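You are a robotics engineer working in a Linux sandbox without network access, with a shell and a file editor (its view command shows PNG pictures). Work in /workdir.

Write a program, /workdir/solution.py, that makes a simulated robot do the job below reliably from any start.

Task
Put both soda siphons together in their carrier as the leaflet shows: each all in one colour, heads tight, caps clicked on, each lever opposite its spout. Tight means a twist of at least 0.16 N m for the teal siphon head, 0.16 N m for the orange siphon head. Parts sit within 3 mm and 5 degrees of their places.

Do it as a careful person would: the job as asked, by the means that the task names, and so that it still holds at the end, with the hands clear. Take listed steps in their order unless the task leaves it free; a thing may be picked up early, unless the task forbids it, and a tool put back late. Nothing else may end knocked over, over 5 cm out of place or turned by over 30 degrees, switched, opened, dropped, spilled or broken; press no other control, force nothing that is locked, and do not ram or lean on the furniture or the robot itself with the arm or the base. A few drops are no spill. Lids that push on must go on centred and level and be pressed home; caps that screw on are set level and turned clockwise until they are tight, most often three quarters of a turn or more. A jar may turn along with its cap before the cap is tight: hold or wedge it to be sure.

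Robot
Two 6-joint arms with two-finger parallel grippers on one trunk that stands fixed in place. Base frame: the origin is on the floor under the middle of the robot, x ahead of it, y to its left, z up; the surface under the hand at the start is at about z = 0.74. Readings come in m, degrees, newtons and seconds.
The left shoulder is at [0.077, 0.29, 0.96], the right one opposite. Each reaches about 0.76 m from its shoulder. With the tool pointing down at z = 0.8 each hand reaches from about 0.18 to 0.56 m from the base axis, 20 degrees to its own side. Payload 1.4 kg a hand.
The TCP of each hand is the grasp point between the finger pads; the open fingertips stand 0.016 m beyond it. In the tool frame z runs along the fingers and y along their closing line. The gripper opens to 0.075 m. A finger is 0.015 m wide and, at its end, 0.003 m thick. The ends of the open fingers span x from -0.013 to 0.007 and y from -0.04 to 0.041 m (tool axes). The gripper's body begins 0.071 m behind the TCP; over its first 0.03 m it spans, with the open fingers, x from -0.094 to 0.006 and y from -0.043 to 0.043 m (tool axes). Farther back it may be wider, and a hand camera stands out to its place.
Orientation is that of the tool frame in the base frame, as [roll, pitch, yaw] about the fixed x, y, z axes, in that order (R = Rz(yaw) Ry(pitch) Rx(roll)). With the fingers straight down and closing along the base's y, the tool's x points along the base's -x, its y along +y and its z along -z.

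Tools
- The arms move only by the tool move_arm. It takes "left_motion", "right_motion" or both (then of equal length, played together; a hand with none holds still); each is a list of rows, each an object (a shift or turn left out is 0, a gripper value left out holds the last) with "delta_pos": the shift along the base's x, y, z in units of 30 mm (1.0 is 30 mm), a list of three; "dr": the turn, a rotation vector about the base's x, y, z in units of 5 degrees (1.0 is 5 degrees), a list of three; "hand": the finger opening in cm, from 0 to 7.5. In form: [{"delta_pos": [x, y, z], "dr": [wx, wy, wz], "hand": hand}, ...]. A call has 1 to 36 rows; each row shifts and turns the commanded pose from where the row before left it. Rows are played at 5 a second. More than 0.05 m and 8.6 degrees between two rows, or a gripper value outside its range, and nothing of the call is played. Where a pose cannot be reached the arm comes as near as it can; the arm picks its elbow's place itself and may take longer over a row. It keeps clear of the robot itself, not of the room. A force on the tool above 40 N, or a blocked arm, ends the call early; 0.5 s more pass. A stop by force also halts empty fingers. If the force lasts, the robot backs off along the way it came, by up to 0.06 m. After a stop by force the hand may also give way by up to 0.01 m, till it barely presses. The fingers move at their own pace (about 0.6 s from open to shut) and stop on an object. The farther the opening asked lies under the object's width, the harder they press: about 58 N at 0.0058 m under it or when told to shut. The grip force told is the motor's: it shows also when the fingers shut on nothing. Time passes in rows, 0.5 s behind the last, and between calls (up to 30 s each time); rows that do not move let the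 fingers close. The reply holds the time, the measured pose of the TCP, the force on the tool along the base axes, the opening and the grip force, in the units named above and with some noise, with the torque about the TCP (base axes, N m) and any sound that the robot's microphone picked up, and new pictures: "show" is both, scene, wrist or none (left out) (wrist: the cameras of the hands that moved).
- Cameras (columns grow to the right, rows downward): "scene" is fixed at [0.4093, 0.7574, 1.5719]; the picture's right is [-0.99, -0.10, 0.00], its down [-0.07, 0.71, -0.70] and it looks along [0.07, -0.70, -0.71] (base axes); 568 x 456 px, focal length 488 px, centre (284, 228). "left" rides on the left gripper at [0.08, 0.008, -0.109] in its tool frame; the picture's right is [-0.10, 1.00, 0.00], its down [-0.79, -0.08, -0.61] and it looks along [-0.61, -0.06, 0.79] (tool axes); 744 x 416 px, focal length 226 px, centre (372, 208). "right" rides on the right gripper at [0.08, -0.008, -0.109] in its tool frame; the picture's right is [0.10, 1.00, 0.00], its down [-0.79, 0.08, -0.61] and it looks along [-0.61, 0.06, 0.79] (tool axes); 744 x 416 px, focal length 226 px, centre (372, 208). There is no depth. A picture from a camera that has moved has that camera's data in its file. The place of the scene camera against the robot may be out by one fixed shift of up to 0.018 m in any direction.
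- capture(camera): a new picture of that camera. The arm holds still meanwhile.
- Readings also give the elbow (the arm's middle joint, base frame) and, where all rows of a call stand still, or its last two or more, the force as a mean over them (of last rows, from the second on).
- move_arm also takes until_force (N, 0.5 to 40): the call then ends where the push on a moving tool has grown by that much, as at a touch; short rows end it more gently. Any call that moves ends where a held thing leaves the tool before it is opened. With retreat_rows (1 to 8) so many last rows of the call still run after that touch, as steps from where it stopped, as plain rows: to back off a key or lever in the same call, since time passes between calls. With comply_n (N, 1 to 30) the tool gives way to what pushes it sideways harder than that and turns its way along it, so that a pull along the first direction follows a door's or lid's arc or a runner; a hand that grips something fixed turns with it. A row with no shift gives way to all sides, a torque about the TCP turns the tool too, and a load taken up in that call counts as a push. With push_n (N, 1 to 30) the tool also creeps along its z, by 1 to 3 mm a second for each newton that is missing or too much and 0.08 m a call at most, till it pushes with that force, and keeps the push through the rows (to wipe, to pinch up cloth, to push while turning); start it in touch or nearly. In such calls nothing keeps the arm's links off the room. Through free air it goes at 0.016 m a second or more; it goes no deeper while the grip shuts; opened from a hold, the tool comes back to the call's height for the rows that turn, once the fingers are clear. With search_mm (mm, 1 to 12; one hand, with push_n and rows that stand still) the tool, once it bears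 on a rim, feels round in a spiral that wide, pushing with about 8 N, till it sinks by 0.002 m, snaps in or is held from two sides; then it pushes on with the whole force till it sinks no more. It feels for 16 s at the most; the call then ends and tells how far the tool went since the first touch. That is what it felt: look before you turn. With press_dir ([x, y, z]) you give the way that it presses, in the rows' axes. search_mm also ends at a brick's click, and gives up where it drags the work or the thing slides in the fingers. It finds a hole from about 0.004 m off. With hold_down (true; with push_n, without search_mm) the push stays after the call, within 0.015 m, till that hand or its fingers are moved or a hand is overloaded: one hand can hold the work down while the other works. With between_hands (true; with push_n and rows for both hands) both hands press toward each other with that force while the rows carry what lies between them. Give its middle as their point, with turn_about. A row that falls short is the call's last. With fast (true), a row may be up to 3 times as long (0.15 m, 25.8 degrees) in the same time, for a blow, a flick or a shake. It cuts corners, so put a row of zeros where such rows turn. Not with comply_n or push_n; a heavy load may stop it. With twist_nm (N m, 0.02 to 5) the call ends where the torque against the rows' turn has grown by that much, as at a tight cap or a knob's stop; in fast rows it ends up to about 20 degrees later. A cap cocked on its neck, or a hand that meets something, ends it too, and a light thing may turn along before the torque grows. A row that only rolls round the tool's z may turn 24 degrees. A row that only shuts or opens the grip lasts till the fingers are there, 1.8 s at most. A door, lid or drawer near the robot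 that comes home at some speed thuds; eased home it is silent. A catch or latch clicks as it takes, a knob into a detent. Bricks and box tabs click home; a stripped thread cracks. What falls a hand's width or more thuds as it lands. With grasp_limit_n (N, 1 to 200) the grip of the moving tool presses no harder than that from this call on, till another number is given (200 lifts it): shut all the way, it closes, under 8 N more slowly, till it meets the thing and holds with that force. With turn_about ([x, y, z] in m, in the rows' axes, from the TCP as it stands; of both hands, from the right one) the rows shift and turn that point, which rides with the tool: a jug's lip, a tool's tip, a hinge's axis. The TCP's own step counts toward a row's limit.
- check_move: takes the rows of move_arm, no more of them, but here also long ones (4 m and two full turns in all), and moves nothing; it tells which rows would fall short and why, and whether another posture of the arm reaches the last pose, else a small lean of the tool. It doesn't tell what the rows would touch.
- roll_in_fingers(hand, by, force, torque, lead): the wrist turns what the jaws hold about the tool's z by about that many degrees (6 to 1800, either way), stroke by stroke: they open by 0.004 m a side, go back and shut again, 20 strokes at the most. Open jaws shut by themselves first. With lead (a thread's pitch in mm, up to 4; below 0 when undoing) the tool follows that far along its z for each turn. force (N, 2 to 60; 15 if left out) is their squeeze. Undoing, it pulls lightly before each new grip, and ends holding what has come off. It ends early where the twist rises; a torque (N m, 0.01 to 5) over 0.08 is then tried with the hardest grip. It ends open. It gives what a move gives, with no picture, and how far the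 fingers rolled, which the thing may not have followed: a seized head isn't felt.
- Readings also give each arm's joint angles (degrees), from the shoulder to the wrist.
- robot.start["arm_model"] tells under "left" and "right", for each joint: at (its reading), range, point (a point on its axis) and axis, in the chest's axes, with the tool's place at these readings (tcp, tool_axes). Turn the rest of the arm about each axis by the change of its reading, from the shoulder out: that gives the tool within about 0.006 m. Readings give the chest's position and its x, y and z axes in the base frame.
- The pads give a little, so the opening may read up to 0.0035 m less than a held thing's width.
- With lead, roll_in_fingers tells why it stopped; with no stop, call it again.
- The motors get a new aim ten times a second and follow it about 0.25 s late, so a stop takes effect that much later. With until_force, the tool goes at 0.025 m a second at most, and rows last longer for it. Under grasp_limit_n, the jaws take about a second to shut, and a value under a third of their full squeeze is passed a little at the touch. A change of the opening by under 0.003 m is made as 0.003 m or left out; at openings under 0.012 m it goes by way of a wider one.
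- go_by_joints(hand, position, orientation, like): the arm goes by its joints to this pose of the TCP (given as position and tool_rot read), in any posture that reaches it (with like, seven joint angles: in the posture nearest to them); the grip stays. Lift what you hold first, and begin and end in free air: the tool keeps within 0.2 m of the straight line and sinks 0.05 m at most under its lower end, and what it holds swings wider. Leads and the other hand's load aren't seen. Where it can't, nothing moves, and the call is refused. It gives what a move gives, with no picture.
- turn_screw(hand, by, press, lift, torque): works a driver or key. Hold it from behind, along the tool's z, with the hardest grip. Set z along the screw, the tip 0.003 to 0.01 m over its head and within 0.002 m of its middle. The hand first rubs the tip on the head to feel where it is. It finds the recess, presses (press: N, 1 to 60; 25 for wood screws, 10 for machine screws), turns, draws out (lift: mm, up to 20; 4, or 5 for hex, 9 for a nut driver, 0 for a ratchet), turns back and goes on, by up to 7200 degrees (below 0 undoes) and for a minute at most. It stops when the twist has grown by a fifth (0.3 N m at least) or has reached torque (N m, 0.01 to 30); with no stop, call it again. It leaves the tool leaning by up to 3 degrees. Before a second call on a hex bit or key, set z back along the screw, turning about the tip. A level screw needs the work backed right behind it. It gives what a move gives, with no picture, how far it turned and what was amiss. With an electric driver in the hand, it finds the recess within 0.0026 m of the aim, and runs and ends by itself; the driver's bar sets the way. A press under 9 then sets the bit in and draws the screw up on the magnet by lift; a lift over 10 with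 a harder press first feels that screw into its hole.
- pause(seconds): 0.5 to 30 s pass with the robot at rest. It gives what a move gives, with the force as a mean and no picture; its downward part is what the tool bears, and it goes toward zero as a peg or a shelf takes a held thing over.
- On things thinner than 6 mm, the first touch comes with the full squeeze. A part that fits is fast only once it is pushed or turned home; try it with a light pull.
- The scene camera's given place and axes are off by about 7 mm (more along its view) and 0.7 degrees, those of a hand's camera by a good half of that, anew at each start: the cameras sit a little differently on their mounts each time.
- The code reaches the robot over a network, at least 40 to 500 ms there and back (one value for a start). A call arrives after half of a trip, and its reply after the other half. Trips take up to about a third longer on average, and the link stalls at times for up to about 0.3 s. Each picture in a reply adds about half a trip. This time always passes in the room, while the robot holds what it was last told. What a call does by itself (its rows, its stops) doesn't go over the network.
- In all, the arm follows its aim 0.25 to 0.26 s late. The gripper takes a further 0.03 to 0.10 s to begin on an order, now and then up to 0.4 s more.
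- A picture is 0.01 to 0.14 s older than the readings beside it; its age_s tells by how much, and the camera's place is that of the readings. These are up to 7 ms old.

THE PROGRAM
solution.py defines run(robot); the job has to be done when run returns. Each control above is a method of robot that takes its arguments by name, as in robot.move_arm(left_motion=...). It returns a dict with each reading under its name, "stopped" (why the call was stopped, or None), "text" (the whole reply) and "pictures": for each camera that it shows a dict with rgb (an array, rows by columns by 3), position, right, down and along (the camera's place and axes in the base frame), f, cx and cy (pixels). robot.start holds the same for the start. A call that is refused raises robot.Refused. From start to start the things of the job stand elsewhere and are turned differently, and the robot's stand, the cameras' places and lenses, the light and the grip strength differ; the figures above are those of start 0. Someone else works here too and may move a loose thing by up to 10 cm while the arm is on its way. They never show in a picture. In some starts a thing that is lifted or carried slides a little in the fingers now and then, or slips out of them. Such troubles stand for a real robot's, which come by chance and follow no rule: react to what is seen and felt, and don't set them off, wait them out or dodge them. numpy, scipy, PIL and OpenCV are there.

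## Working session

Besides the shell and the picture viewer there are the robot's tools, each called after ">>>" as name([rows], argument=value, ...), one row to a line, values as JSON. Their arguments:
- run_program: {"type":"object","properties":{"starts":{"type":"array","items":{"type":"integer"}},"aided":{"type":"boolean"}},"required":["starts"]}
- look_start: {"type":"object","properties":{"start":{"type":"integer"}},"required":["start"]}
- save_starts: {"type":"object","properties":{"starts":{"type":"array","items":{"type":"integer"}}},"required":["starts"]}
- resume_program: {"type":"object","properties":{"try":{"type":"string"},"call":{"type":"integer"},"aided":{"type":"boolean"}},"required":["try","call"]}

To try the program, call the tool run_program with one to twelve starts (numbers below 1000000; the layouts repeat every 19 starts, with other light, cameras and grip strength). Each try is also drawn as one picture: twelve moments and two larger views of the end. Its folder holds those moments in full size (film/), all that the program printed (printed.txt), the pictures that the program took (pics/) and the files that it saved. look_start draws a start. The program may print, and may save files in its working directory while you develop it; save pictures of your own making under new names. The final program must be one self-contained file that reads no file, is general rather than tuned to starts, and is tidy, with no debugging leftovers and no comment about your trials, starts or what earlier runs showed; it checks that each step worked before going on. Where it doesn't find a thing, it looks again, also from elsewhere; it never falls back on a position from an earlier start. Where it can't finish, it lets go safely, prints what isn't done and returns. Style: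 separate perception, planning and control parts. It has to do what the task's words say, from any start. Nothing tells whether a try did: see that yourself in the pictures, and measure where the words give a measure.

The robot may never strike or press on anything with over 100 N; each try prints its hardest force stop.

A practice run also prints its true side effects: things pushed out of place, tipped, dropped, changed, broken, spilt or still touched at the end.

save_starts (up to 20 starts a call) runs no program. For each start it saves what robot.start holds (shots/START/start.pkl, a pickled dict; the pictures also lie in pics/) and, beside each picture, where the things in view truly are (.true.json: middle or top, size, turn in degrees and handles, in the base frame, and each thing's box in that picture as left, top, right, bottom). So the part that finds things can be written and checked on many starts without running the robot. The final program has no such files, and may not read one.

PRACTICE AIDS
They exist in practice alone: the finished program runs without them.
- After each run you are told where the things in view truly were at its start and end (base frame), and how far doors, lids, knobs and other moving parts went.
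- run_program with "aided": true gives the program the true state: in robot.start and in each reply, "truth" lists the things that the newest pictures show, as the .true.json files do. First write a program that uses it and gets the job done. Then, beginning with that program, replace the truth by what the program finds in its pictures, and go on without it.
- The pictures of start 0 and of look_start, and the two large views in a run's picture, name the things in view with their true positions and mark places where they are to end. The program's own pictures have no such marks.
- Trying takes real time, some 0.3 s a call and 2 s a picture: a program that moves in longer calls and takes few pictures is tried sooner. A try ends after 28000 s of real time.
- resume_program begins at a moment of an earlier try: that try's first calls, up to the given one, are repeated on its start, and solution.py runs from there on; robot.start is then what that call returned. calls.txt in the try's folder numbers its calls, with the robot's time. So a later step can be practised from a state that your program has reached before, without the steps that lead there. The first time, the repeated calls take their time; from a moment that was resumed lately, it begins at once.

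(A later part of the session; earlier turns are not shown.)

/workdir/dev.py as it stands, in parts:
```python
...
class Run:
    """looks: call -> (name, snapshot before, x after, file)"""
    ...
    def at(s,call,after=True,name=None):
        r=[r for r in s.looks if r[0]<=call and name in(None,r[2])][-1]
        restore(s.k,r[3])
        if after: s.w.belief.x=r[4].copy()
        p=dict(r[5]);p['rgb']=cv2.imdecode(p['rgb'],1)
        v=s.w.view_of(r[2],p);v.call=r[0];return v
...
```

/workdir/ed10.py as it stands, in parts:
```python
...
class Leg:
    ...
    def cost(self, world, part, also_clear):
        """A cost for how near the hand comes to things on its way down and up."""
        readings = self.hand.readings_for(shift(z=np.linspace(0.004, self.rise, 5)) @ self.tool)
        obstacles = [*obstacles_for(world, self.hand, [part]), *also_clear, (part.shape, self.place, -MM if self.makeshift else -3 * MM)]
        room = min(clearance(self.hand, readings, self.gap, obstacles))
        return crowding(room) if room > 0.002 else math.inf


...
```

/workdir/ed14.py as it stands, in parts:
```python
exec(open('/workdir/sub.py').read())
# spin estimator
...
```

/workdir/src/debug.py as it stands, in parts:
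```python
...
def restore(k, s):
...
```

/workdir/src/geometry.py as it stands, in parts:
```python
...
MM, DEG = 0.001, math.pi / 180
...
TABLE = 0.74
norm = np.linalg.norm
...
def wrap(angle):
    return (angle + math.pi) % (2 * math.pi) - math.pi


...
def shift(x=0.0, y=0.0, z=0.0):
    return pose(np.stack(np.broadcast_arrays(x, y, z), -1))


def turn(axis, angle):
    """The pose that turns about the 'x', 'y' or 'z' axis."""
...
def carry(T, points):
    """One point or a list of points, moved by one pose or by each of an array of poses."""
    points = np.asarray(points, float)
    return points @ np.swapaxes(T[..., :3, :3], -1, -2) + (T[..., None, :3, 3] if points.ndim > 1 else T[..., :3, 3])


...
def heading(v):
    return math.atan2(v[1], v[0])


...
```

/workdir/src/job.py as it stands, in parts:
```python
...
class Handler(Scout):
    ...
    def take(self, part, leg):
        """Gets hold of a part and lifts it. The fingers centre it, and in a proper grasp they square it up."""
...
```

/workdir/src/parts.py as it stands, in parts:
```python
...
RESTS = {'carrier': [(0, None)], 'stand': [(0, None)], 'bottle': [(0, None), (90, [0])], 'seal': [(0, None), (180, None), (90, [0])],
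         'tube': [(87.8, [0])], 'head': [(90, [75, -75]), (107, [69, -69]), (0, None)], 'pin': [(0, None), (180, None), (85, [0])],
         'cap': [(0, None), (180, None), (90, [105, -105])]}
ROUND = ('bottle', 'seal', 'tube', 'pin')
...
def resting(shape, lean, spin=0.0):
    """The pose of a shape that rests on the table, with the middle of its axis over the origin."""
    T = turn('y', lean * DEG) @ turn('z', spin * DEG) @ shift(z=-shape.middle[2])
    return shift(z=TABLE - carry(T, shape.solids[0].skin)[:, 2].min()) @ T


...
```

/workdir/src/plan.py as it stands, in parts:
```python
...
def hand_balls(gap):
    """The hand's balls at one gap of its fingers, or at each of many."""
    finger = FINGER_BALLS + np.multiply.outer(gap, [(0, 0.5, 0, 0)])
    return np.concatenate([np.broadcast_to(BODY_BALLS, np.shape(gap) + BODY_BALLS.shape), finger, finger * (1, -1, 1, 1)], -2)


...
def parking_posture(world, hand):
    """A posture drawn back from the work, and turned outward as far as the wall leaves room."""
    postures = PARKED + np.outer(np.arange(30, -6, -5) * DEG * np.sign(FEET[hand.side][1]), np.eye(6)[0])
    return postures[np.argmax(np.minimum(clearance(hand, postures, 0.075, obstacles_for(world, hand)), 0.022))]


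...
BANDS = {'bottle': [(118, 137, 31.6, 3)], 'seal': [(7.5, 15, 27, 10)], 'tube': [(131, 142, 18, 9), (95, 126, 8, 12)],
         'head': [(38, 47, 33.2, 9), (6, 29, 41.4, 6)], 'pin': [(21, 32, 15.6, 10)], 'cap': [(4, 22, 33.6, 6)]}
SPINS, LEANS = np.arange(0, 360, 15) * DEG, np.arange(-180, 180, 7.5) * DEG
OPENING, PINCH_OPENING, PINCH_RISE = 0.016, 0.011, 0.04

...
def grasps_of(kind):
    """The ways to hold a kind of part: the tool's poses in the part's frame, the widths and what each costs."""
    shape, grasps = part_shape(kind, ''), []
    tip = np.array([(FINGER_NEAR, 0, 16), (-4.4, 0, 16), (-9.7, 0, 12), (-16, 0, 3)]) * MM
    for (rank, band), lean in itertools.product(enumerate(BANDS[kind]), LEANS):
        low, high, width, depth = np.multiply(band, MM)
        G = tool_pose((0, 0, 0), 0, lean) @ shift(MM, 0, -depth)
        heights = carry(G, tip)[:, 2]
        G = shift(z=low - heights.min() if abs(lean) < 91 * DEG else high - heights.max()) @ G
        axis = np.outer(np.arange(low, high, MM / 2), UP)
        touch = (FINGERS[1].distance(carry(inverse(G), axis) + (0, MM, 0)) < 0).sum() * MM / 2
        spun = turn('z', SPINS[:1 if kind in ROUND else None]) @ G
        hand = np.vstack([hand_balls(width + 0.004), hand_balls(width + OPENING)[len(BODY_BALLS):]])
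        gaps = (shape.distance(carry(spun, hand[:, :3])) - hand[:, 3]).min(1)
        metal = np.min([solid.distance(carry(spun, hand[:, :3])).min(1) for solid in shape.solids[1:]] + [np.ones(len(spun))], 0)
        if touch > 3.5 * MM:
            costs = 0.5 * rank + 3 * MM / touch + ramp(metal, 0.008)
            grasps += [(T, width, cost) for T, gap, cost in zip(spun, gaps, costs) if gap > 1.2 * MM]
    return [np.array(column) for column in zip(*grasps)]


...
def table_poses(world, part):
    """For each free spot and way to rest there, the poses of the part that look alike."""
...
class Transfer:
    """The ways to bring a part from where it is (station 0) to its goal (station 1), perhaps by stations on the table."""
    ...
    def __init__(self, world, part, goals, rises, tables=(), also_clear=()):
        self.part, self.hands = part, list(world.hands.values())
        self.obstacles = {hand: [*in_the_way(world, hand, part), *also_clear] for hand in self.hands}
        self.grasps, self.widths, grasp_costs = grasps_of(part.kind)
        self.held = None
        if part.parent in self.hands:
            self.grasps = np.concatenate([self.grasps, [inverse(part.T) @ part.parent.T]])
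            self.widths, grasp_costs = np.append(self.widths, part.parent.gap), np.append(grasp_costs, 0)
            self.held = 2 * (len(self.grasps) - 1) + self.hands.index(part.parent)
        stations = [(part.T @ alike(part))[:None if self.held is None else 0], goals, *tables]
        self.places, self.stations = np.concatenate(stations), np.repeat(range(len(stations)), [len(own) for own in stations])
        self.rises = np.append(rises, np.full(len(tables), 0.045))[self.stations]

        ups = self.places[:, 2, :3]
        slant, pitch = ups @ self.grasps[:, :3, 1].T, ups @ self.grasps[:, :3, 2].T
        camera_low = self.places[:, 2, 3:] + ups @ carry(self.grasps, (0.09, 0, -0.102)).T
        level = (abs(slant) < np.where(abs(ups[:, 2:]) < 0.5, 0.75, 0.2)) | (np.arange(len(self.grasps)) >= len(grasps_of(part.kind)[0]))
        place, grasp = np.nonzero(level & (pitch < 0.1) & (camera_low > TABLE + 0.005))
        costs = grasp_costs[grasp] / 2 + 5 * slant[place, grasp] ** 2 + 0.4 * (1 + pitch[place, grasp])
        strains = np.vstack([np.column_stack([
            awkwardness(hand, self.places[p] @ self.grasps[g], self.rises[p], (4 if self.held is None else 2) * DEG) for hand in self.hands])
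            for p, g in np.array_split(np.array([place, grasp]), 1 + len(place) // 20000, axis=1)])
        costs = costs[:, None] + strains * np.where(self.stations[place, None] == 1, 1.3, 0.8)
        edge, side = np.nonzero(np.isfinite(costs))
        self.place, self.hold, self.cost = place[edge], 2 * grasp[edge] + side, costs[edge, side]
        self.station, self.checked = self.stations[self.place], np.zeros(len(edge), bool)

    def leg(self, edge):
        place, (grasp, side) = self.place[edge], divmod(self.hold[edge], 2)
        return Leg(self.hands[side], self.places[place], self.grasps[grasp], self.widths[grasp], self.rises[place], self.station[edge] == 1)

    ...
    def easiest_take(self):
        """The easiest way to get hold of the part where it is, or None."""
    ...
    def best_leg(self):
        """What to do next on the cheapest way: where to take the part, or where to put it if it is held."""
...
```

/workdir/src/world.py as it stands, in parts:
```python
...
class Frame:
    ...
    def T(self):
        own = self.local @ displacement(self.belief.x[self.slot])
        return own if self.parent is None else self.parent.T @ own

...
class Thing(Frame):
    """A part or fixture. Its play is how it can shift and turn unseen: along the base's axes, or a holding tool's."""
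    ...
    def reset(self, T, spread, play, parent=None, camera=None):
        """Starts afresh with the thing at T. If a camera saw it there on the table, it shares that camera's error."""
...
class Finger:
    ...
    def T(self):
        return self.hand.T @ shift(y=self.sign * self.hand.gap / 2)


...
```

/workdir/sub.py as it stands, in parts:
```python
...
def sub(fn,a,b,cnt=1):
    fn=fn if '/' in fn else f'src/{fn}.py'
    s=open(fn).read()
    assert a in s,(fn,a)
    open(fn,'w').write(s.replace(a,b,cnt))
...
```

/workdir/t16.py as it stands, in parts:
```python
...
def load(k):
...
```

```bash
cd /workdir && cat src/geometry.py | sed -n 1,185p; cat dev.py
```

```text
"""Puts two soda siphons together in their carrier, step by step as the leaflet shows.

Models      rigid poses, the arms' kinematics, and the shapes of the parts and the hands
Perception  one joint estimate of the things' poses and the arms' errors, fitted to every picture
Planning    grasps, places to take hold anew, viewpoints and free paths
Control     moves that allow for soft, sticking joints
The job     the leaflet's steps, each checked before the next

Lengths are in metres (outlines of shapes in millimetres) and angles in radians.
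"""
import contextlib
import functools
import itertools
import math

import cv2
import numpy as np
from scipy import ndimage
from scipy.linalg import block_diag
from scipy.sparse.csgraph import dijkstra
from scipy.spatial import ConvexHull
from scipy.spatial.transform import Rotation

MM, DEG = 0.001, math.pi / 180
UP = np.array([0.0, 0.0, 1.0])
TABLE = 0.74
norm = np.linalg.norm


# ======================================================================================
# Models: poses
# ======================================================================================

def unit(v):
    return np.asarray(v, float) / (norm(v, axis=-1, keepdims=True) + 1e-12)


def wrap(angle):
    return (angle + math.pi) % (2 * math.pi) - math.pi


def pose(p=(0, 0, 0), R=np.eye(3)):
    """A 4 x 4 pose, or an array of them."""
    T = np.zeros(np.broadcast_shapes(np.shape(p)[:-1], np.shape(R)[:-2]) + (4, 4))
    T[..., :3, :3], T[..., :3, 3], T[..., 3, 3] = R, p, 1
    return T


def shift(x=0.0, y=0.0, z=0.0):
    return pose(np.stack(np.broadcast_arrays(x, y, z), -1))


def turn(axis, angle):
    """The pose that turns about the 'x', 'y' or 'z' axis."""
    i, j = {'x': (1, 2), 'y': (2, 0), 'z': (0, 1)}[axis]
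    T = np.tile(np.eye(4), np.shape(angle) + (1, 1))
    T[..., i, i] = T[..., j, j] = np.cos(angle)
    T[..., j, i], T[..., i, j] = np.sin(angle), -np.sin(angle)
    return T


def inverse(T):
    R = np.swapaxes(T[..., :3, :3], -1, -2)
    return pose(-(R @ T[..., :3, 3:])[..., 0], R)


def carry(T, points):
    """One point or a list of points, moved by one pose or by each of an array of poses."""
    points = np.asarray(points, float)
    return points @ np.swapaxes(T[..., :3, :3], -1, -2) + (T[..., None, :3, 3] if points.ndim > 1 else T[..., :3, 3])


def displacement(twist):
    return pose(twist[..., :3], Rotation.from_rotvec(twist[..., 3:]).as_matrix())


def rotation_vector(T):
    return Rotation.from_matrix(T[..., :3, :3]).as_rotvec()


def adjoint(T):
    """Takes a twist (shift, turn) from the frame T to the frame that T is given in."""
    A = np.zeros((6, 6))
    A[:3, :3] = A[3:, 3:] = T[:3, :3]
    A[:3, 3:] = np.cross(T[:3, 3], T[:3, :3].T).T
    return A


def about(point, T):
    """The motion T, made about a point instead of the origin."""
    return pose(point) @ T @ pose(-np.asarray(point))


def along(a, b):
    """A pose at a whose z axis points to b."""
    z = unit(np.subtract(b, a))
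    x = unit(np.cross([0, 1, 0] if abs(z[1]) < 0.9 else [1, 0, 0], z))
    return pose(a, np.column_stack([x, np.cross(z, x), z]))


def between(A, B, fractions):
    """Poses on the straight way from A to B."""
    t = np.asarray(fractions, float)[:, None]
    R = Rotation.from_rotvec(t * rotation_vector(B @ inverse(A))).as_matrix() @ A[:3, :3]
    return pose(A[:3, 3] * (1 - t) + B[:3, 3] * t, R)


def mismatch(A, B):
    """The shift and the turn that take the pose A to B."""
    return np.concatenate([B[..., :3, 3] - A[..., :3, 3], rotation_vector(B @ inverse(A))], -1)


def heading(v):
    return math.atan2(v[1], v[0])


def angle_between(a, b):
    return math.acos(np.clip(unit(a) @ unit(b), -1, 1))


# ======================================================================================
# Models: kinematics of one arm, in the frame of its foot
# ======================================================================================

FEET = {'left': (0.06, 0.3, 0.96), 'right': (0.06, -0.3, 0.96)}
SHOULDER, UPPER_ARM, FOREARM, WRIST = 0.02, 0.264, (0.245, 0.06), 0.074
WRIST_TO_TOOL = turn('y', math.pi) @ shift(0.044, 0, 0.1663)
JOINT_LOW = np.array([-140, -88, 28, -88, -88, -118]) * DEG
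JOINT_HIGH = np.array([140, 118, 175, 88, 88, 118]) * DEG


def tool_pose(point, bearing, tilt, roll=0.0):
    """The fingers lean by `tilt` from straight down toward `bearing` and are rolled about themselves."""
    return pose(point) @ turn('z', bearing) @ turn('y', math.pi - np.asarray(tilt)) @ turn('z', roll)


def joint_frames(q):
    """The frames of the six joints and, last, of the tool."""
    q = np.moveaxis(q, -1, 0)
    steps = [turn('z', q[0]), shift(x=SHOULDER) @ turn('y', q[1]), shift(z=UPPER_ARM) @ turn('y', q[2] - math.pi / 2),
             shift(FOREARM[0], 0, FOREARM[1]) @ turn('y', q[3] - math.pi / 2), shift(z=-WRIST) @ turn('x', q[4]),
             turn('z', q[5]), WRIST_TO_TOOL]
    return np.stack(list(itertools.accumulate(steps, np.matmul)), -3)


def forward(q):
    return joint_frames(q)[..., 6, :, :]


def joint_axes(frames):
    return frames[range(6), :3, [2, 1, 1, 1, 0, 2]]


def joint_twists(frames, point):
    """How a point on the tool shifts and turns for each joint's turn, as columns."""
    axes = joint_axes(frames)
    return np.hstack([np.cross(axes, point - frames[:6, :3, 3]), axes]).T


def joints_for(T):
    """The joint angles that put the tool at T, or NaN where it is out of reach."""
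    W = T @ inverse(WRIST_TO_TOOL)
    x, y, z = np.moveaxis(W[..., :3, 3], -1, 0)
    yaw = np.arctan2(y, x)
    c, s = np.cos(yaw)[..., None], np.sin(yaw)[..., None]
    ahead, aside = c * W[..., 0, :3] + s * W[..., 1, :3], c * W[..., 1, :3] - s * W[..., 0, :3]
    pitch = np.arctan2(ahead[..., 2], W[..., 2, 2])
    r, h = np.hypot(x, y) - SHOULDER + WRIST * np.sin(pitch), z + WRIST * np.cos(pitch)
    fore = math.hypot(*FOREARM)
    cosine = (r * r + h * h - UPPER_ARM ** 2 - fore ** 2) / (2 * UPPER_ARM * fore)
    bend = np.arccos(np.where(abs(cosine) <= 1, cosine, np.nan))
    shoulder = np.arctan2(r, h) - np.arctan2(fore * np.sin(bend), UPPER_ARM + fore * cosine)
    elbow = bend + math.pi / 2 - math.atan2(*FOREARM)
    return np.stack([yaw, shoulder, elbow, wrap(pitch + math.pi - shoulder - elbow),
                     -np.arcsin(aside[..., 2].clip(-1, 1)), np.arctan2(aside[..., 0], aside[..., 1])], -1)


def weight_torques(q):
    """About what the arm's own weight puts on each joint, in N m."""
    frames = joint_frames(q)
    at = frames[:, :3, 3]
    middles = np.array([at[0], (at[1] + at[2]) / 2, (at[2] + at[3]) / 2, (at[3] + at[4]) / 2, at[4],
                        carry(frames[6], (-0.039, 0, -0.086))])
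    weights = np.outer([0, 1.3, 1.0, 0.45, 0.35, 0.6], -9.81 * UP)
    return np.array([axis @ np.cross(middles[j:] - at[j], weights[j:]).sum(0) for j, axis in enumerate(joint_axes(frames))])
import pickle,sys,json,os,time,glob
for _n in 'geometry shapes parts view world find plan control job'.split():
    exec(compile(open(f'/workdir/src/{_n}.py').read(),f'/workdir/src/{_n}.py','exec'))
_s=open('/workdir/src/debug.py').read()
exec(_s[_s.index('def mmdeg'):_s.index('class Spy')])
from PIL import Image,ImageDraw
np.set_printoptions(precision=2,suppress=True,linewidth=170)
def draw(view,items,sc=2,crop=None,rot=True,block=(),label=None,count=400):
    im=Image.fromarray(np.clip(view.rgb,0,255).astype(np.uint8))
    l,t,r,b=[int(v) for v in (crop if crop is not None else (0,0,*view.size))]
    im=im.crop((l,t,r,b)).resize((int((r-l)*sc),int((b-t)*sc)),Image.BICUBIC);d=ImageDraw.Draw(im)
    os_=[Outline(view,s,T,count=count) for s,T in items]
    if os_: drop_hidden(view,os_,[(s,T,0) for s,T in list(items)+list(block)])
    for o in os_:
        for u,rim in zip(o.pixels,o.rim):
            x,y=(u+0.5-[l,t])*sc
            d.rectangle((x-.5,y-.5,x+.5,y+.5),fill=(0,255,0) if rim else (0,120,255))
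    im=im.rotate(180) if rot else im
    if label is not None: ImageDraw.Draw(im).text((3,3),str(label),fill=(255,255,0))
    return im
def grid(ims,cols,fn='/workdir/v/a.png'):
    w=max(i.width for i in ims);h=max(i.height for i in ims)
    M=Image.new('RGB',(w*cols,h*((len(ims)+cols-1)//cols)))
    for k,i in enumerate(ims): M.paste(i,(k%cols*w,k//cols*h))
    M.save(fn)
def around(view,X,r):
    u,z=view.project(np.array(X));k=r*view.f/z
    return (u[0]-k,u[1]-k,u[0]+k,u[1]+k),k
def loadpic(png):
    j=json.load(open(png[:-4]+'.json'));j['rgb']=np.array(Image.open(png).convert('RGB'));return j
def truth_poses(tr):
    out=[]
    for t in tr:
        n=t['name'].split();kind=n[-1];col=n[0] if n[0] in('teal','orange') else None
        c=np.array(t['centre']);yaw=t['yaw']*DEG
        if kind=='leaflet': T=pose([c[0],c[1],TABLE])@turn('z',yaw+math.pi/2)@shift(x=-0.0965)
        elif kind=='carrier': T=pose([c[0],c[1],TABLE])@turn('z',yaw+math.pi/2)
        elif kind=='cap': T=pose([c[0],c[1],TABLE])@turn('z',yaw-math.pi/2)@shift(x=0.015)
        elif kind=='head': T=pose(c)@turn('z',yaw-math.pi/2)@turn('y',math.pi/2)@turn('z',70*DEG)@shift(-0.0155,0,-0.028)
        else: T=pose([c[0],c[1],t['foot_top_z'][0]])@turn('z',yaw)
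        out.append((kind,col,T))
    return out
def seed(w,tr,sig=1.0):
    for kind,col,T in truth_poses(tr):
        t=next(t for t in w.things if t.kind==kind and not t.found and col in(None,t.colour))
        if kind=='carrier': w.table_edge=T[1,3]-0.64
        t.reset(T,Thing.SLIDES*sig*(6 if kind in('head','cap') else 1),Thing.SLIDES)
def show(w,v,sc=1,crop=None,label=None,marks=True):
    v.T=v.camera.T
    return draw(v,[(t.shape,t.T) for t in w.known()] if marks else [],sc,crop,v.name!='scene',[(s,T) for s,T,m in w.robot_bodies(v)],label)
def zoom(w,v,X,r,size=400,label=None,marks=True):
    v.T=v.camera.T;c,k=around(v,X,r);c=[int(x) for x in c];c[2]=c[0]+int(2*k);c[3]=c[1]+int(2*k)
    return show(w,v,size/int(2*k),c,label,marks)
class Stub:
    Refused=ValueError
    def __init__(s,start): s.start=start
class Run:
    """looks: call -> (name, snapshot before, x after, file)"""
    def __init__(s,run):
        run=sorted(glob.glob(f'/workdir/runs/{run}*'))[0].split('/')[-1]
        s.name=run;s.R=list(records(run));s.k=Assembler(Stub(s.R[0][2]));s.w=s.k.world
        s.looks=[r for r in s.R if r[1]=='look']
        s.calls={r[0]:r for r in s.R if r[1]=='call'}
    def at(s,call,after=True,name=None):
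        r=[r for r in s.looks if r[0]<=call and name in(None,r[2])][-1]
        restore(s.k,r[3])
        if after: s.w.belief.x=r[4].copy()
        p=dict(r[5]);p['rgb']=cv2.imdecode(p['rgb'],1)
        v=s.w.view_of(r[2],p);v.call=r[0];return v
    def thing(s,name,i=0): return [t for t in s.w.things if name in t.name][i]
```

```bash
cd /workdir && cat > t64.py <<'EOF'
"""gap against the closing direction in the cap's true frame"""
exec(open('/workdir/dev.py').read())
rows=[]
for d in sorted(glob.glob('runs/02[79]_start*')+glob.glob('runs/02[0-6]_start*')):
    try: r=Run(d.split('/')[-1])
    except Exception as e: continue
    last={}
    for lk in r.looks:
        try: restore(r.k,lk[3])
        except Exception: break
        r.w.belief.x=lk[4].copy()
        for t in r.w.caps:
            if not isinstance(t.parent,Hand) or lk[0] not in r.calls: continue
            y=[x for x in r.calls[lk[0]][4].get('truth') or [] if x['name'].startswith(t.colour) and x['name'].endswith('cap')]
            if y and t.T[2,2]>0.9:
                h=t.parent
                a=wrap(heading(h.T[:2,1])-(y[0]['yaw']-90)*DEG)/DEG
                b=wrap(heading(h.T[:2,1])-heading(t.T[:2,0]))/DEG
                key=(t.colour,round(b/4))
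                if last.get(t.colour)!=(round(a),round(h.gap/MM,1)):
                    rows.append((d,t.colour,lk[0],a,b,h.gap/MM,math.degrees(math.acos(-h.T[2,2]))))
                last[t.colour]=(round(a),round(h.gap/MM,1))
pickle.dump(rows,open('/tmp/gaps.pkl','wb'))
print(len(rows))
import matplotlib
EOF
timeout 570 python3 t64.py 2>&1 | tail -3; python3 - <<'EOF'
import pickle,numpy as np
R=pickle.load(open('/tmp/gaps.pkl','rb'))
k=None
for r in R:
    key=(r[0],r[1],round(r[4]/6))
    if key!=k: print(); print(r[0][5:],r[1],r[2],f'lean {r[6]:.0f} believed {r[4]:.0f}',end=' : ')
    k=key; print(f'{r[3]:.0f}/{r[5]:.1f}',end=' ')
EOF
```

```text
  File "/workdir/t64.py", line 25, in <module>
    import matplotlib
ModuleNotFoundError: No module named 'matplotlib'

023_start0 teal 531 lean 36 believed 60 : 60/33.6 
023_start0 teal 555 lean 45 believed 105 : 106/32.8 
024_start0 teal 579 lean 43 believed 105 : 106/32.8 
026_start20 teal 762 lean 38 believed -90 : -90/33.5 -90/33.3 
026_start20 orange 796 lean 45 believed -89 : -89/33.5 -90/33.5 -89/33.5 -90/33.5 -90/33.3 
026_start26 teal 767 lean 45 believed -44 : -45/32.9 -44/32.9 -45/32.9 -45/32.6 
026_start26 orange 817 lean 45 believed 103 : 105/32.9 
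026_start26 orange 841 lean 37 believed -106 : -105/32.9 
026_start26 orange 863 lean 36 believed -105 : -105/32.6 
027_start32 teal 804 lean 52 believed -61 : -77/32.8 -78/32.8 -77/32.8 -77/32.6 
027_start32 orange 864 lean 29 believed 76 : 91/33.6 
027_start32 orange 921 lean 45 believed -75 : -75/32.8 -76/32.8 -75/32.8 -75/32.4 
027_start35 teal 720 lean 1 believed 75 : 90/33.5 89/33.5 
027_start35 teal 743 lean 44 believed -105 : -105/32.7 -104/32.7 -105/32.4 
027_start35 orange 778 lean 45 believed -135 : -134/32.9 
027_start40 teal 744 lean 52 believed -104 : -104/33.0 -103/33.0 -104/33.0 -104/32.7 
027_start40 orange 779 lean 30 believed -75 : -74/32.7 -74/32.3 
027_start42 teal 651 lean 37 believed -120 : -139/33.0 -138/33.0 -139/33.0 -139/32.8 
027_start42 orange 682 lean 38 believed -60 : -60/33.5 -59/33.5 -60/33.5 -60/33.3 
027_start48 teal 1021 lean 52 believed -75 : -76/33.0 -72/33.0 -72/32.6 
029_start38 teal 865 lean 54 believed 75 : 76/32.9 75/32.9 
029_start38 teal 892 lean 37 believed -105 : -104/32.5 -105/32.5 
029_start38 orange 934 lean 1 believed 60 : 60/33.8 59/33.8 60/33.8 
029_start38 orange 964 lean 43 believed -60 : -60/33.5 -59/33.5 -60/33.2 
029_start39 teal 664 lean 37 believed -90 : -90/33.6 -89/33.6 -90/33.6 -89/33.6 -89/33.3 
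029_start39 orange 750 lean 45 believed -91 : -89/33.6 -90/33.6 -89/33.6 -90/33.3 
029_start44 teal 821 lean 29 believed -60 : -62/33.6 -63/33.6 -62/33.6 -63/33.6 -62/33.6 -63/33.6 -63/33.1 
029_start44 orange 977 lean 37 believed -63 : -68/33.6 -67/33.4 -68/33.4 -67/33.4 -68/33.4 -67/33.4 -69/33.1 
029_start45 teal 697 lean 52 believed -45 : -45/32.8 -46/32.8 -45/32.8 -45/32.6 
029_start45 orange 745 lean 38 believed 105 : 104/32.6 105/32.6 
029_start45 orange 765 lean 30 believed -90 : -91/33.7 -90/33.7 -95/33.3 -95/33.2 
029_start46 teal 742 lean 15 believed -75 : -76/32.6 -75/32.6 
029_start46 teal 767 lean 37 believed -105 : -105/32.6 
029_start46 orange 816 lean 38 believed 120 : 120/33.6 
029_start46 orange 838 lean 45 believed -90 : -91/33.6 -90/33.6 -91/33.6 -91/33.3 
029_start49 teal 678 lean 1 believed -90 : -89/33.5 
029_start49 teal 682 lean 3 believed -103 : -90/33.5 
029_start49 teal 698 lean 37 believed -75 : -75/32.8 -76/32.8 -75/32.8 -76/32.4 
029_start49 orange 753 lean 7 believed 105 : 105/32.8 
029_start51 teal 743 lean 53 believed -60 : -58/33.6 -58/33.3 
029_start51 orange 791 lean 30 believed 75 : 75/32.9 
029_start51 orange 812 lean 44 believed -75 : -76/32.7 -75/32.7 -76/32.7 -76/32.5 
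029_start52 teal 725 lean 44 believed -60 : -61/33.7 -60/33.7 -61/33.7 -61/33.3 
029_start52 orange 808 lean 52 believed -135 : -136/32.9 -136/32.6 
029_start54 teal 747 lean 1 believed 75 : 75/32.7 74/32.7 75/32.7 
029_start54 teal 768 lean 45 believed -105 : -105/32.7 -104/32.7 -105/32.7 
029_start54 orange 846 lean 52 believed -135 : -135/32.7 -134/32.7 
029_start54 orange 875 lean 52 believed -90 : -91/33.5 -90/33.5 -91/33.5 -90/33.5 -90/33.2 
029_start56 teal 711 lean 3 believed -90 : -90/33.8 
029_start56 teal 732 lean 52 believed -75 : -74/32.9 -74/32.7 
029_start56 orange 778 lean 44 believed -75 : -72/32.9 -73/32.9 -73/32.7 
```

```bash
cd /workdir && for s in 49 54; do echo == $s; grep -nE "STEP|SETBACK|take |set_down|put_aside|fetch|TEXT|search|trial|find " runs/029_start$s/log.txt | awk '$1+0>0' | sed -n '/fit teal cap/,$p' | cut -c1-200 | head -60; done
```

```text
== 49
831: 666 1184.4 STEP fit teal cap
838: 669 1194.7   take teal cap right lean 0 at [ 0.38 -0.02  0.74] q [49. 48. 88. 41. -1. 77.]
851: 678 1215.9   set_down teal cap right lean 2 at [0.3  0.08 0.74] q [ 58.  59.  66.  49.  -2. -10.]
868: 689 1231.8   take teal cap right lean 38 at [0.3  0.07 0.74] q [ 59.  35. 120. -16.  -0.   3.]
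906: 724 1277.2       TEXT ['heard: snap']
917: 730 1282.2 STEP align_lever teal cap
925: 733 1287.2 STEP fit orange cap
932: 736 1294.7   take orange cap right lean 8 at [ 0.54 -0.32  0.74] q [-2. 62. 60. 47. -3. -6.]
942: 753 1316.2   set_down orange cap right lean 8 at [0.3  0.   0.74] q [ 51.  39. 103.  35. -10. -94.]
943: 755 1326.8       TEXT ['stopped in row 1 (right hand): the held thing left the tool; the commanded pose is now the measured one']
944: 757 1328.7     SETBACK stopped in row 1 (right hand): the held thing left the tool; the commanded pose is now the measured one
945: 757 1328.7 STEP fit orange cap
948: 759 1332.0   search orange cap
952: 762 1332.0     find orange cap ['0.63/90', '0.63/0', '0.62/90', '0.62/180', '0.57/90', '0.56/90'] [ 0.33 -0.04  0.76]
953: 762 1332.0     trial 0.33 [0.87 0.5  0.  ]
954: 762 1332.0     trial 0.35 [0. 0. 1.]
955: 762 1332.0     trial 0.41 [0.71 0.71 0.  ]
956: 762 1332.0     trial 0.64 [ 0.  0. -1.]
957: 762 1332.0     trial 0.26 [-0.5  -0.87  0.  ]
958: 762 1332.0     trial 0.27 [-0.71 -0.71  0.  ]
965: 765 1341.7   fetch orange cap
966: 765 1341.7     take orange cap right lean 180 at [ 0.34 -0.04  0.77] q [ 52.  40. 102.  35.  -1.  83.]
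976: 776 1385.4     put_aside 
977: 776 1385.4       set_down orange cap right lean 179 at [0.3  0.08 0.77] q [ 54.  52.  79.  45.  -1. -81.]
997: 789 1412.1   fetch orange cap
998: 789 1412.1     take orange cap left lean 180 at [0.3  0.07 0.77] q [-36.  36. 112.  32.  -0.  53.]
1010: 800 1464.3     put_aside 
1011: 800 1464.3       set_down orange cap left lean 180 at [0.3  0.15 0.77] q [-40.  24. 133.  23.   0. -92.]
1031: 814 1493.4   fetch orange cap
1032: 814 1493.4     take orange cap left lean 180 at [0.3  0.15 0.77] q [-23.  27. 128.  25.   0.  69.]
1042: 823 1536.2     put_aside 
1043: 823 1536.2       set_down orange cap left lean 179 at [0.3  0.   0.77] q [-56.  43.  94.  42.   0. -46.]
1065: 847 1571.5   fetch orange cap
1066: 847 1571.5     take orange cap left lean 180 at [0.3  0.   0.77] q [-57.  41. 101.  38.  -0. -76.]
1078: 862 1625.9     put_aside 
1079: 862 1625.9       set_down orange cap left lean 179 at [0.35 0.3  0.77] q [  6.  32. 119.  30.   0.  41.]
1094: 874 1647.3   fetch orange cap
1095: 874 1647.3     take orange cap left lean 180 at [0.35 0.3  0.77] q [  8.  29. 124.  27.   0.  69.]
1105: 884 1691.8     put_aside 
1106: 884 1691.8       set_down orange cap left lean 179 at [0.3  0.15 0.77] q [-25.  31. 121.  29.  -0.  43.]
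1121: 895 1707.1   fetch orange cap
1122: 895 1707.1     take orange cap left lean 180 at [0.3  0.15 0.77] q [-29.  31. 119.  29.   0.  16.]
1132: 904 1749.7     put_aside 
1133: 904 1749.7       set_down orange cap left lean 179 at [0.43 0.25 0.77] q [-2. 44. 97. 40.  0. 50.]
1148: 915 1764.0   fetch orange cap
1149: 915 1764.0     take orange cap left lean 180 at [0.42 0.25 0.77] q [-14.  37. 109.  34.   0. -88.]
1159: 923 1807.7     put_aside 
1160: 923 1807.7       set_down orange cap left lean 179 at [0.3  0.15 0.77] q [-33.  33. 118.  31.   0. -10.]
1180: 936 1827.9   fetch orange cap
1181: 936 1827.9     take orange cap left lean 180 at [0.3  0.15 0.77] q [-32.  31. 120.  29.  -0.  -8.]
1191: 944 1870.2     put_aside 
1192: 944 1870.2       set_down orange cap left lean 179 at [0.3  0.25 0.77] q [ -1.  21. 138.  22.   0.  78.]
1212: 957 1891.8   fetch orange cap
1213: 957 1891.8     take orange cap left lean 180 at [0.3  0.25 0.77] q [-20.  20. 140.  21.  -0. -80.]
1223: 966 1933.8     put_aside 
1224: 966 1933.8       set_down orange cap left lean 179 at [0.3  0.15 0.77] q [-25.  30. 122.  29.   0.  42.]
1233: 974 1947.6 STEP fit orange cap
1241: 978 1953.2   fetch orange cap
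1242: 978 1953.2     take orange cap left lean 180 at [0.3  0.15 0.77] q [-29.  30. 121.  29.   0.  17.]
1252: 987 1995.6     put_aside 
== 54
895: 734 1495.2 STEP fit teal cap
902: 737 1504.1   take teal cap right lean 0 at [ 0.4  -0.03  0.74] q [ 35.  56.  73.  50.   3. -34.]
914: 747 1529.6   set_down teal cap right lean 0 at [ 0.38 -0.04  0.74] q [45. 42. 99. 38.  3. 92.]
929: 759 1554.3   take teal cap left lean 45 at [ 0.38 -0.04  0.74] q [-49.  37. 123. -27.   3.   6.]
965: 791 1612.9       TEXT ['heard: snap']
976: 797 1618.2 STEP align_lever teal cap
999: 814 1648.7 STEP align_lever teal cap
1017: 830 1675.9 STEP align_lever teal cap
1025: 833 1680.3 STEP fit orange cap
1032: 836 1688.5   take orange cap right lean 52 at [ 0.65 -0.18  0.74] q [ 1. 69. 57. 23. 48. 53.]
1042: 846 1706.4 STEP fit orange cap
1044: 847 1709.8 STEP fit orange cap
1046: 848 1712.1   put_aside 
1047: 848 1712.1     set_down orange cap right lean 53 at [0.43 0.11 0.75] q [ 49.  46. 109. -30.  -0.  -1.]
1062: 865 1747.9   take orange cap right lean 52 at [0.43 0.11 0.74] q [39. 53. 93. -9. 38. 35.]
1098: 908 1818.1       TEXT ['heard: snap']
1109: 914 1823.8 STEP align_lever orange cap
1117: 917 1830.0 STEP leave
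```

```bash
cd /workdir && python3 -c "import numpy; print(numpy.__version__)"; cat t37.py; cat sub.py; cat t7.py; sed -n 1032,1048p runs/029_start54/log.txt | cut -c1-200
```

```text
2.3.5
exec(open('/workdir/t16.py').read().split('if __na'+'me__')[0])
for k in range(19):
    w=load(k);t0=time.time()
    siphons = [(part.shape, w.carrier.T @ shift(0, y, POCKET_FLOOR + z), 0) for y in (POCKET_Y, -POCKET_Y) for part, z in ((w.bottles[0], 0), (w.heads[0], Thread.SEAT))]
    out=[]
    for part in (*w.seals,*w.heads,*w.pins,*w.caps):
        if not part.found: continue
        leg=any_take(w,part,siphons)
        if leg is None:
            leg=any_take(w,part);out.append(part.name+':BLOCKED->'+('NONE' if leg is None else 'makeshift' if leg.makeshift else 'proper'))
        elif leg.makeshift: out.append(part.name+':makeshift')
    print(k,f'{time.time()-t0:.1f}s',out,flush=True)
import os
os.chdir('/workdir')
def sub(fn,a,b,cnt=1):
    fn=fn if '/' in fn else f'src/{fn}.py'
    s=open(fn).read()
    assert a in s,(fn,a)
    open(fn,'w').write(s.replace(a,b,cnt))
def span_sub(fn,a,b,new):
    """replace from the start of a up to (not including) b"""
    fn=fn if '/' in fn else f'src/{fn}.py'
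    s=open(fn).read();i=s.index(a);j=len(s) if b is None else s.index(b,i+1)
    open(fn,'w').write(s[:i]+new+s[j:])
exec(open('/workdir/dev.py').read())
SEAT={'seal':(.148,.035),'tube':(.033,.155),'head':(.154,.05),'pin':(.181,.045),'cap':(.1913,.05)}
for k in map(int,sys.argv[1:]):
    st=pickle.load(open(f'shots/{k}/start.pkl','rb'));t0=time.time()
    TR={}
    for n in('scene','left','right'):
        for t in json.load(open(f'shots/{k}/pics/000_{n}.true.json'))['things']: TR[t['name'],tuple(t['centre'])]=t
    w=World(st);seed(w,TR.values())
    if not w.leaflet.found:
        V=[w.view_of(n,st['pictures'][n]) for n in w.cameras]
        for v in V: w.remember(v)
        w.leaflet.reset(Finder(w,V).leaflet_pose(),np.zeros(6),Thing.SLIDES)
    out=[]
    for group in (w.bottles,w.seals,w.tubes,w.heads,w.pins,w.caps):
        if group[0].kind in('seal','tube','pin'): group.sort(key=lambda t:-t.T[1,3])
        for i,part in enumerate(group):
            B=w.carrier.T@shift(0,POCKET_Y*(1-2*i),POCKET_FLOOR)
            h,rise=SEAT.get(part.kind,(0,.063))
            G=B@shift(z=h)@turn('z',math.pi)
            goals=G[None] if part.kind=='cap' else G@turn('z',SPINS)
            def fin():
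                if part.kind=='head':
                    part.reset(G@shift(z=-0.009),np.zeros(6),Thing.SLIDES);s=find_sweep(w,part)
                    out.append('NOSWEEP!!' if s is None else f'[{s.hand.side[0]}{s.first/DEG:.0f},{s.last/DEG:.0f}]')
                else: part.reset(G,np.zeros(6),Thing.SLIDES)
            if not part.found: out.append(f'{part.kind}?');fin();continue
            rises=({'tube':.075,'bottle':.06}.get(part.kind,.045),rise)
            t1=time.time()
            T=Transfer(w,part,goals,rises)
            if T.easiest_take() is None: out.append(f'{part.kind}:NOTAKE!!');fin();continue
            leg=T.best_leg()
            if leg is None or T.total>6: T=Transfer(w,part,goals,rises,table_poses(w,part));leg=T.best_leg()
            if leg is None: out.append(f'{part.kind}:NONE!!');fin();continue
            legs=[T.leg(e) for e in T.chain]
            out.append(f'{part.kind}:'+''.join(l.hand.side[0].upper()+f'{math.degrees(math.acos(-l.grasp[2,2])):.0f}' for l in legs[::2])+f'({T.total:.1f}'+(f',{time.time()-t1:.0f}s)' if time.time()-t1>2 else ')'))
            fin()
    print(k,f'{time.time()-t0:.0f}s',f'{__import__("resource").getrusage(0).ru_maxrss // 1024}MB',' '.join(out),flush=True)
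 836 1688.5   take orange cap right lean 52 at [ 0.65 -0.18  0.74] q [ 1. 69. 57. 23. 48. 53.]
 837 1694.7     run right 14 rows miss [ 0.   0.3 -0.7  0.8 -0.2  0.2] [ 0.2 -0.6 -0.1 -0.3  0.2 -0.0]
 838 1694.7     look right cam 0.8mm 0.12deg wcarrier:299/96 obottle:53/99 bstand:250/99 ocap:195/99
 838 1694.7     trim 0 calls [-1.1  1.0  1.4  0.5 -0.3 -0.5] -> [-1.1  1.0  1.4  0.5 -0.3 -0.5] True
 839 1697.9     run right 4 rows miss [-0.1  0.3 -0.8  1.3 -0.1  0.5] [-0.7 -1.1 -0.6 -0.3  0.4  0.2]
 840 1697.9     look right cam 0.9mm 0.27deg wcarrier:260/97^1.4 bstand:468/98 ocap:150/99
 843 1702.2     trim 3 calls [ 1.2  1.8 -3.6  0.0 -0.5 -0.1] -> [-0.0  0.9  0.5  0.4  0.1 -0.2] True
 844 1704.0     fingers (0, 25) 32.7
 845 1706.4     run right 5 rows miss [ 0.1  0.2  0.   0.2 -0.   0. ] [-1.4  1.4 -2.0 -0.0  0.4  0.1]
 846 1706.4     look right cam 0.3mm 0.15deg wcarrier:291/95 obottle:60/99 bstand:219/99 ocap:120/99
 846 1706.4 STEP fit orange cap
 846 1706.4   recover 
 847 1709.8 STEP fit orange cap
 847 1709.8   recover 
 848 1712.1   put_aside 
 848 1712.1     set_down orange cap right lean 53 at [0.43 0.11 0.75] q [ 49.  46. 109. -30.  -0.  -1.]
 850 1726.2       run right 36 rows miss [-0.   0.3  0.2 -0.3  0.3  0.2] [-1.2 -0.7 -3.4 -0.2  0.2  0.3]
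```

```bash
cd /workdir && cat > t65.py <<'EOF'
exec(open('/workdir/dev.py').read())
import cProfile,pstats
r=Run('029_start54');r.at(846);w=r.w
part=w.caps[1];head=w.heads[1]
goals=(head.T@shift(z=0.0463))[None]
print(part.parent.name, part.parent.gap, len(grasps_of('cap')[0]))
t0=time.time();T=Transfer(w,part,goals,(0.04,0.045));print(T.best_leg(),time.time()-t0)
tb=table_poses(w,part);print(len(tb), part.upset)
t0=time.time();T=Transfer(w,part,goals,(0.04,0.045),tb);print(len(T.cost),time.time()-t0)
print('held edges',(T.hold==T.held).sum(),'goal edges',(T.station==1).sum())
pr=cProfile.Profile();pr.enable();leg=T.best_leg();pr.disable();print(leg,time.time()-t0,T.checked.sum(),np.isinf(T.cost).sum())
pstats.Stats(pr).sort_stats('cumtime').print_stats(8)
e=np.nonzero(T.station==1)[0];print([(T.hold[i],round(T.cost[i],1)) for i in e])
EOF
timeout 500 python3 t65.py 2>&1 | cut -c1-600 | grep -v '^$'
```

```text
right hand 0.0327 540
None 0.013158798217773438
144 False
21983 0.07804632186889648
held edges 0 goal edges 65
None 0.07971453666687012 0 0
         49 function calls in 0.001 seconds
   Ordered by: cumulative time
   List reduced from 19 to 8 due to restriction <8>
   ncalls  tottime  percall  cumtime  percall filename:lineno(function)
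        1    0.001    0.001    0.001    0.001 /workdir/src/plan.py:356(best_leg)
        8    0.001    0.000    0.001    0.000 {method 'at' of 'numpy.ufunc' objects}
        1    0.000    0.000    0.000    0.000 {method 'disable' of '_lsprof.Profiler' objects}
        2    0.000    0.000    0.000    0.000 {method 'reduce' of 'numpy.ufunc' objects}
        1    0.000    0.000    0.000    0.000 {method 'max' of 'numpy.ndarray' objects}
[(np.int64(717), np.float64(0.5)), (np.int64(719), np.float64(0.4)), (np.int64(721), np.float64(1.1)), (np.int64(728), np.float64(0.8)), (np.int64(730), np.float64(0.3)), (np.int64(732), np.float64(0.5)), (np.int64(735), np.float64(0.4)), (np.int64(737), np.float64(0.3)), (np.int64(739), np.float64(0.3)), (np.int64(741), np.float64(0.7)), (np.int64(748), np.float64(0.7)), (np.int64(750), np.float64(0.3)), (np.int64(752), np.float64(0.4)), (np.int64(753), np.float64(0.7)), (np.int64(754), np.float64(0.5)), (np.int64(755), np.float64(0.5)), (np.int64(757), np.float64(0.3)), (np.int64(759), np.fl
```

```bash
cd /workdir && cat > ed15.py <<'EOF'
exec(open('/workdir/sub.py').read())
sub('parts',"'cap': [(0, None), (180, None), (90, [105, -105])]}","'cap': [(0, None), (180, None), (90, [105, -105, 165, -165])]}")
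sub('plan',"OPENING, PINCH_OPENING, PINCH_RISE","FLATS = SPINS[1::2]  # a cap has twelve flats; held by its corners, it would roll between the fingers\nOPENING, PINCH_OPENING, PINCH_RISE")
sub('plan',"spun = turn('z', SPINS[:1 if kind in ROUND else None]) @ G","spun = turn('z', FLATS if kind == 'cap' else SPINS[:1 if kind in ROUND else None]) @ G")
sub('plan',"""        level = (abs(slant) < np.where(abs(ups[:, 2:]) < 0.5, 0.75, 0.2)) | (np.arange(len(self.grasps)) >= len(grasps_of(part.kind)[0]))
        place, grasp = np.nonzero(level & (pitch < 0.1) & (camera_low > TABLE + 0.005))
""","""        likely = (abs(slant) < np.where(abs(ups[:, 2:]) < 0.5, 0.75, 0.2)) & (camera_low > TABLE + 0.005)
        likely[:, len(grasps_of(part.kind)[0]):] = True
        place, grasp = np.nonzero(likely & (pitch < 0.1))
""")
EOF
python3 ed15.py; cat > t66.py <<'EOF'
"""every rest of every kind: is there a chain to the goal, and how long does planning take"""
exec(open('/workdir/dev.py').read())
r=Run('029_start49');r.at(int(os.environ.get('CALL',730)));w=r.w
for h in w.hands.values(): h.take(parking_posture(w,h))
rng=np.random.default_rng(1)
for kind in sys.argv[1:]:
    part={'cap':w.caps,'head':w.heads,'pin':w.pins,'seal':w.seals,'tube':w.tubes,'bottle':w.bottles}[kind][1]
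    B=w.bottles[1].T
    h,rise={'seal':(.148,.035),'tube':(.033,.155),'head':(.154,.05),'pin':(.181,.045),'cap':(.1913,.05),'bottle':(0,.063)}[kind]
    later={'bottle':'bottle seal tube head pin cap','seal':'seal tube head pin cap','tube':'tube head pin cap','head':'head pin cap','pin':'pin cap','cap':'cap'}[kind].split()
    saved=[(t,t.found) for t in w.things]
    for t in w.things:
        if t is not part and t.kind in later and norm(t.T[:2,3]-B[:2,3])<0.03: t.found=False
    G=w.heads[1].T@shift(z=0.0463) if kind=='cap' else B@shift(z=h)
    goals=G[None] if kind=='cap' else G@turn('z',SPINS)
    for lean,spins in RESTS[kind]:
        for spin in spins or [0]:
            out=[]
            for k in range(4):
                xy=[(0.36,0.0),(0.45,0.3),(0.4,-0.08),(0.55,0.15)][k];yaw=rng.uniform(0,6.28)
                part.reset(shift(*xy)@turn('z',yaw)@resting(part.shape,lean,spin),np.zeros(6),Thing.SLIDES);part.upset=True
                t0=time.time();T=Transfer(w,part,goals,(0.045,rise))
                if T.easiest_take() is None: out.append(f'NOTAKE({time.time()-t0:.0f}s)');continue
                leg=T.best_leg()
                if leg is None or T.total>6: T=Transfer(w,part,goals,(0.045,rise),table_poses(w,part));leg=T.best_leg()
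                if leg is None: out.append(f'NONE({time.time()-t0:.0f}s,{T.checked.sum()})');continue
                legs=[T.leg(e) for e in T.chain]
                out.append(''.join(a.hand.side[0].upper()+f'{math.degrees(math.acos(-a.grasp[2,2])):.0f}>{math.degrees(math.acos(np.clip(b.place[2,2],-1,1))):.0f} ' for a,b in zip(legs[::2],legs[1::2]))+f'({T.total:.0f},{time.time()-t0:.0f}s,{T.checked.sum()})')
            print(kind,lean,spin,' | '.join(out),flush=True)
    for t,f in saved: t.found=f
    part.reset(G,np.zeros(6),Thing.SLIDES)
EOF
timeout 550 python3 t66.py cap
```

```text
cap 0 0 R30>0 (0,0s,16) | L0>0 R30>0 (0,0s,24) | R30>0 R23>0 (1,0s,36) | L23>0 R23>0 (1,0s,24)
cap 180 0 R128>90 R75>0 (2,1s,42) | L180>180 R128>90 R75>0 (1,1s,114) | L128>90 L60>0 (1,1s,24) | L157>180 R142>90 R83>0 (1,1s,102)
cap 90 105 NOTAKE(0s) | NOTAKE(0s) | NOTAKE(0s) | NOTAKE(0s)
cap 90 -105 NOTAKE(0s) | NOTAKE(0s) | NOTAKE(0s) | NOTAKE(0s)
cap 90 165 R83>0 (1,0s,9) | L97>90 R68>0 (1,0s,24) | R120>90 R83>0 (2,1s,60) | L75>90 R68>0 (1,0s,30)
cap 90 -165 L90>0 (1,0s,9) | L60>0 (1,0s,8) | L38>0 R23>0 (1,1s,36) | L113>90 L60>0 (1,0s,30)
```

```bash
cd /workdir && python3 - <<'EOF'
exec(open('/workdir/sub.py').read())
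sub('parts',"105, -105, 165, -165","105, -105, 15, -15")
EOF
timeout 250 python3 t66.py cap; python3 - <<'EOF'
exec(open('/workdir/sub.py').read())
sub('plan',"'cap': [(4, 22, 33.6, 6)]","'cap': [(4, 22, 33, 6), (2, 15, 33, 10)]")
EOF
echo; timeout 250 python3 t66.py cap
```

```text
cap 0 0 R30>0 (0,1s,16) | L0>0 R30>0 (0,0s,24) | R30>0 R23>0 (1,0s,36) | L23>0 R23>0 (1,0s,24)
cap 180 0 L128>90 L52>0 R23>0 (2,3s,408) | L128>90 L52>0 R23>0 (2,2s,318) | R158>180 L128>90 L52>0 R23>0 (2,14s,2184) | L128>90 L52>0 R23>0 (2,2s,390)
cap 90 105 NOTAKE(0s) | NOTAKE(0s) | NOTAKE(0s) | NOTAKE(0s)
cap 90 -105 NOTAKE(0s) | NOTAKE(0s) | NOTAKE(0s) | NOTAKE(0s)
cap 90 15 L113>90 L52>0 R23>0 (2,2s,336) | L97>90 L52>0 R23>0 (2,2s,240) | NOTAKE(0s) | L52>0 R23>0 (2,0s,24)
cap 90 -15 R75>90 L52>0 R23>0 (2,1s,78) | L52>0 R23>0 (1,0s,24) | NOTAKE(0s) | NOTAKE(0s)

cap 0 0 R30>0 (0,1s,14) | L0>0 R30>0 (0,0s,24) | R30>0 R23>0 (1,1s,42) | L23>0 R23>0 (1,0s,24)
cap 180 0 L128>90 L52>0 R23>0 (2,7s,846) | L128>90 L52>0 R23>0 (2,5s,648) | L135>90 L90>0 (7,11s,1830) | L128>90 L52>0 R23>0 (2,4s,564)
cap 90 105 NOTAKE(0s) | L98>90 R83>0 (8,2s,354) | R97>90 R105>90 R90>0 (13,6s,900) | NOTAKE(0s)
cap 90 -105 R105>90 L90>0 (6,1s,168) | L90>0 (5,0s,20) | NOTAKE(0s) | NOTAKE(0s)
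cap 90 15 L113>90 L52>0 R23>0 (2,2s,324) | L82>90 L52>0 R23>0 (2,2s,288) | NOTAKE(0s) | L52>0 R23>0 (1,0s,24)
cap 90 -15 R75>90 L52>0 R23>0 (2,1s,66) | L52>0 R23>0 (1,0s,24) | NOTAKE(0s) | L142>90 L52>0 R23>0 (3,1s,60)
```

```bash
cd /workdir && cat > ed16.py <<'EOF'
exec(open('/workdir/sub.py').read())
sub('plan',"""        likely = (abs(slant) < np.where(abs(ups[:, 2:]) < 0.5, 0.75, 0.2)) & (camera_low > TABLE + 0.005)
""","""        likely = (abs(slant) < np.where(abs(ups[:, 2:]) < 0.5, 0.75, 0.2)) & (camera_low > TABLE + 0.005) & (self.lowest() > TABLE - 2 * MM)
""")
sub('plan',"""    def leg(self, edge):
""","""    def lowest(self):
        \"\"\"How low the open hand comes at each place with each grasp.\"\"\"
        levels, level = np.unique(self.places[:, 2].round(5), axis=0, return_inverse=True)
        own = hand_balls(self.widths + OPENING)
        points = carry(self.grasps, own[..., :3])
        return np.array([(points @ row[:3] - own[..., 3]).min(1) + row[3] for row in levels])[level.ravel()]

    def leg(self, edge):
""")
EOF
python3 ed16.py; timeout 550 python3 t66.py cap pin seal head tube bottle
```

```text
cap 0 0 R30>0 (0,1s,14) | L0>0 R30>0 (0,0s,24) | R30>0 R23>0 (1,0s,36) | L23>0 R23>0 (1,0s,24)
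cap 180 0 L128>90 L52>0 R23>0 (2,3s,402) | L128>90 L52>0 R23>0 (2,3s,372) | L135>90 L90>0 (7,4s,510) | L128>90 L52>0 R23>0 (2,3s,360)
cap 90 105 NOTAKE(0s) | L105>90 R105>90 R90>0 (7,8s,1204) | NOTAKE(0s) | NOTAKE(0s)
cap 90 -105 R105>90 L90>0 (6,1s,71) | L90>0 (5,0s,14) | NOTAKE(0s) | NOTAKE(0s)
cap 90 15 L113>90 L52>0 R23>0 (2,2s,210) | L82>90 L52>0 R23>0 (2,2s,250) | NOTAKE(0s) | L52>0 R23>0 (1,0s,24)
cap 90 -15 R75>90 L52>0 R23>0 (2,1s,54) | L52>0 R23>0 (1,0s,24) | NOTAKE(0s) | L142>90 L52>0 R23>0 (3,1s,49)
pin 0 0 R30>0 (1,0s,49) | L52>0 (1,0s,19) | R30>0 (1,1s,97) | R52>0 (1,0s,32)
pin 180 0 NONE(2s,0) | NONE(1s,0) | NONE(2s,0) | NONE(1s,0)
pin 85 0 L83>0 (1,0s,60) | L83>0 (1,0s,49) | R60>0 (2,0s,41) | L113>85 L83>0 (4,2s,649)
seal 0 0 R15>0 (1,0s,21) | L52>0 (1,0s,13) | R30>0 (1,0s,79) | L52>0 (1,0s,16)
seal 180 0 R142>90 L52>0 (2,2s,54) | L128>90 L60>0 (2,1s,48) | R142>90 L52>0 (2,2s,54) | L128>90 L60>0 (2,1s,42)
seal 90 0 L90>0 (2,0s,32) | L97>90 L52>0 (1,0s,24) | R38>0 (1,0s,12) | L90>0 (2,0s,13)
head 90 75 L60>0 (4,3s,165) | L52>0 (1,0s,32) | R60>0 (2,0s,28) | L90>0 (3,1s,50)
head 90 -75 L52>0 (1,0s,29) | L90>0 (3,1s,108) | R83>0 (3,1s,84) | L98>90 L52>0 (3,12s,1251)
head 107 69 R83>0 (3,0s,40) | L90>0 (3,1s,80) | L120>90 L52>0 (3,16s,1716) | L75>90 L52>0 (2,3s,258)
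head 107 -69 R75>0 (3,1s,45) | L90>0 (3,0s,28) | R60>0 (2,0s,27) | L98>90 L52>0 (3,6s,840)
head 0 0 R23>0 (1,0s,14) | L52>0 (1,0s,10) | R23>0 (1,0s,23) | R52>0 (1,0s,13)
tube 87.8 0 R97>88 L75>0 (2,4s,846) | L90>0 (1,0s,25) | NOTAKE(0s) | L90>88 R83>0 (2,2s,402)
bottle 0 0 L52>0 (1,0s,13) | L52>0 (1,0s,7) | L52>0 (1,0s,13) | L52>0 (1,0s,7)
bottle 90 0 L83>0 (1,0s,19) | L90>0 (1,0s,7) | NOTAKE(0s) | NOTAKE(0s)
```

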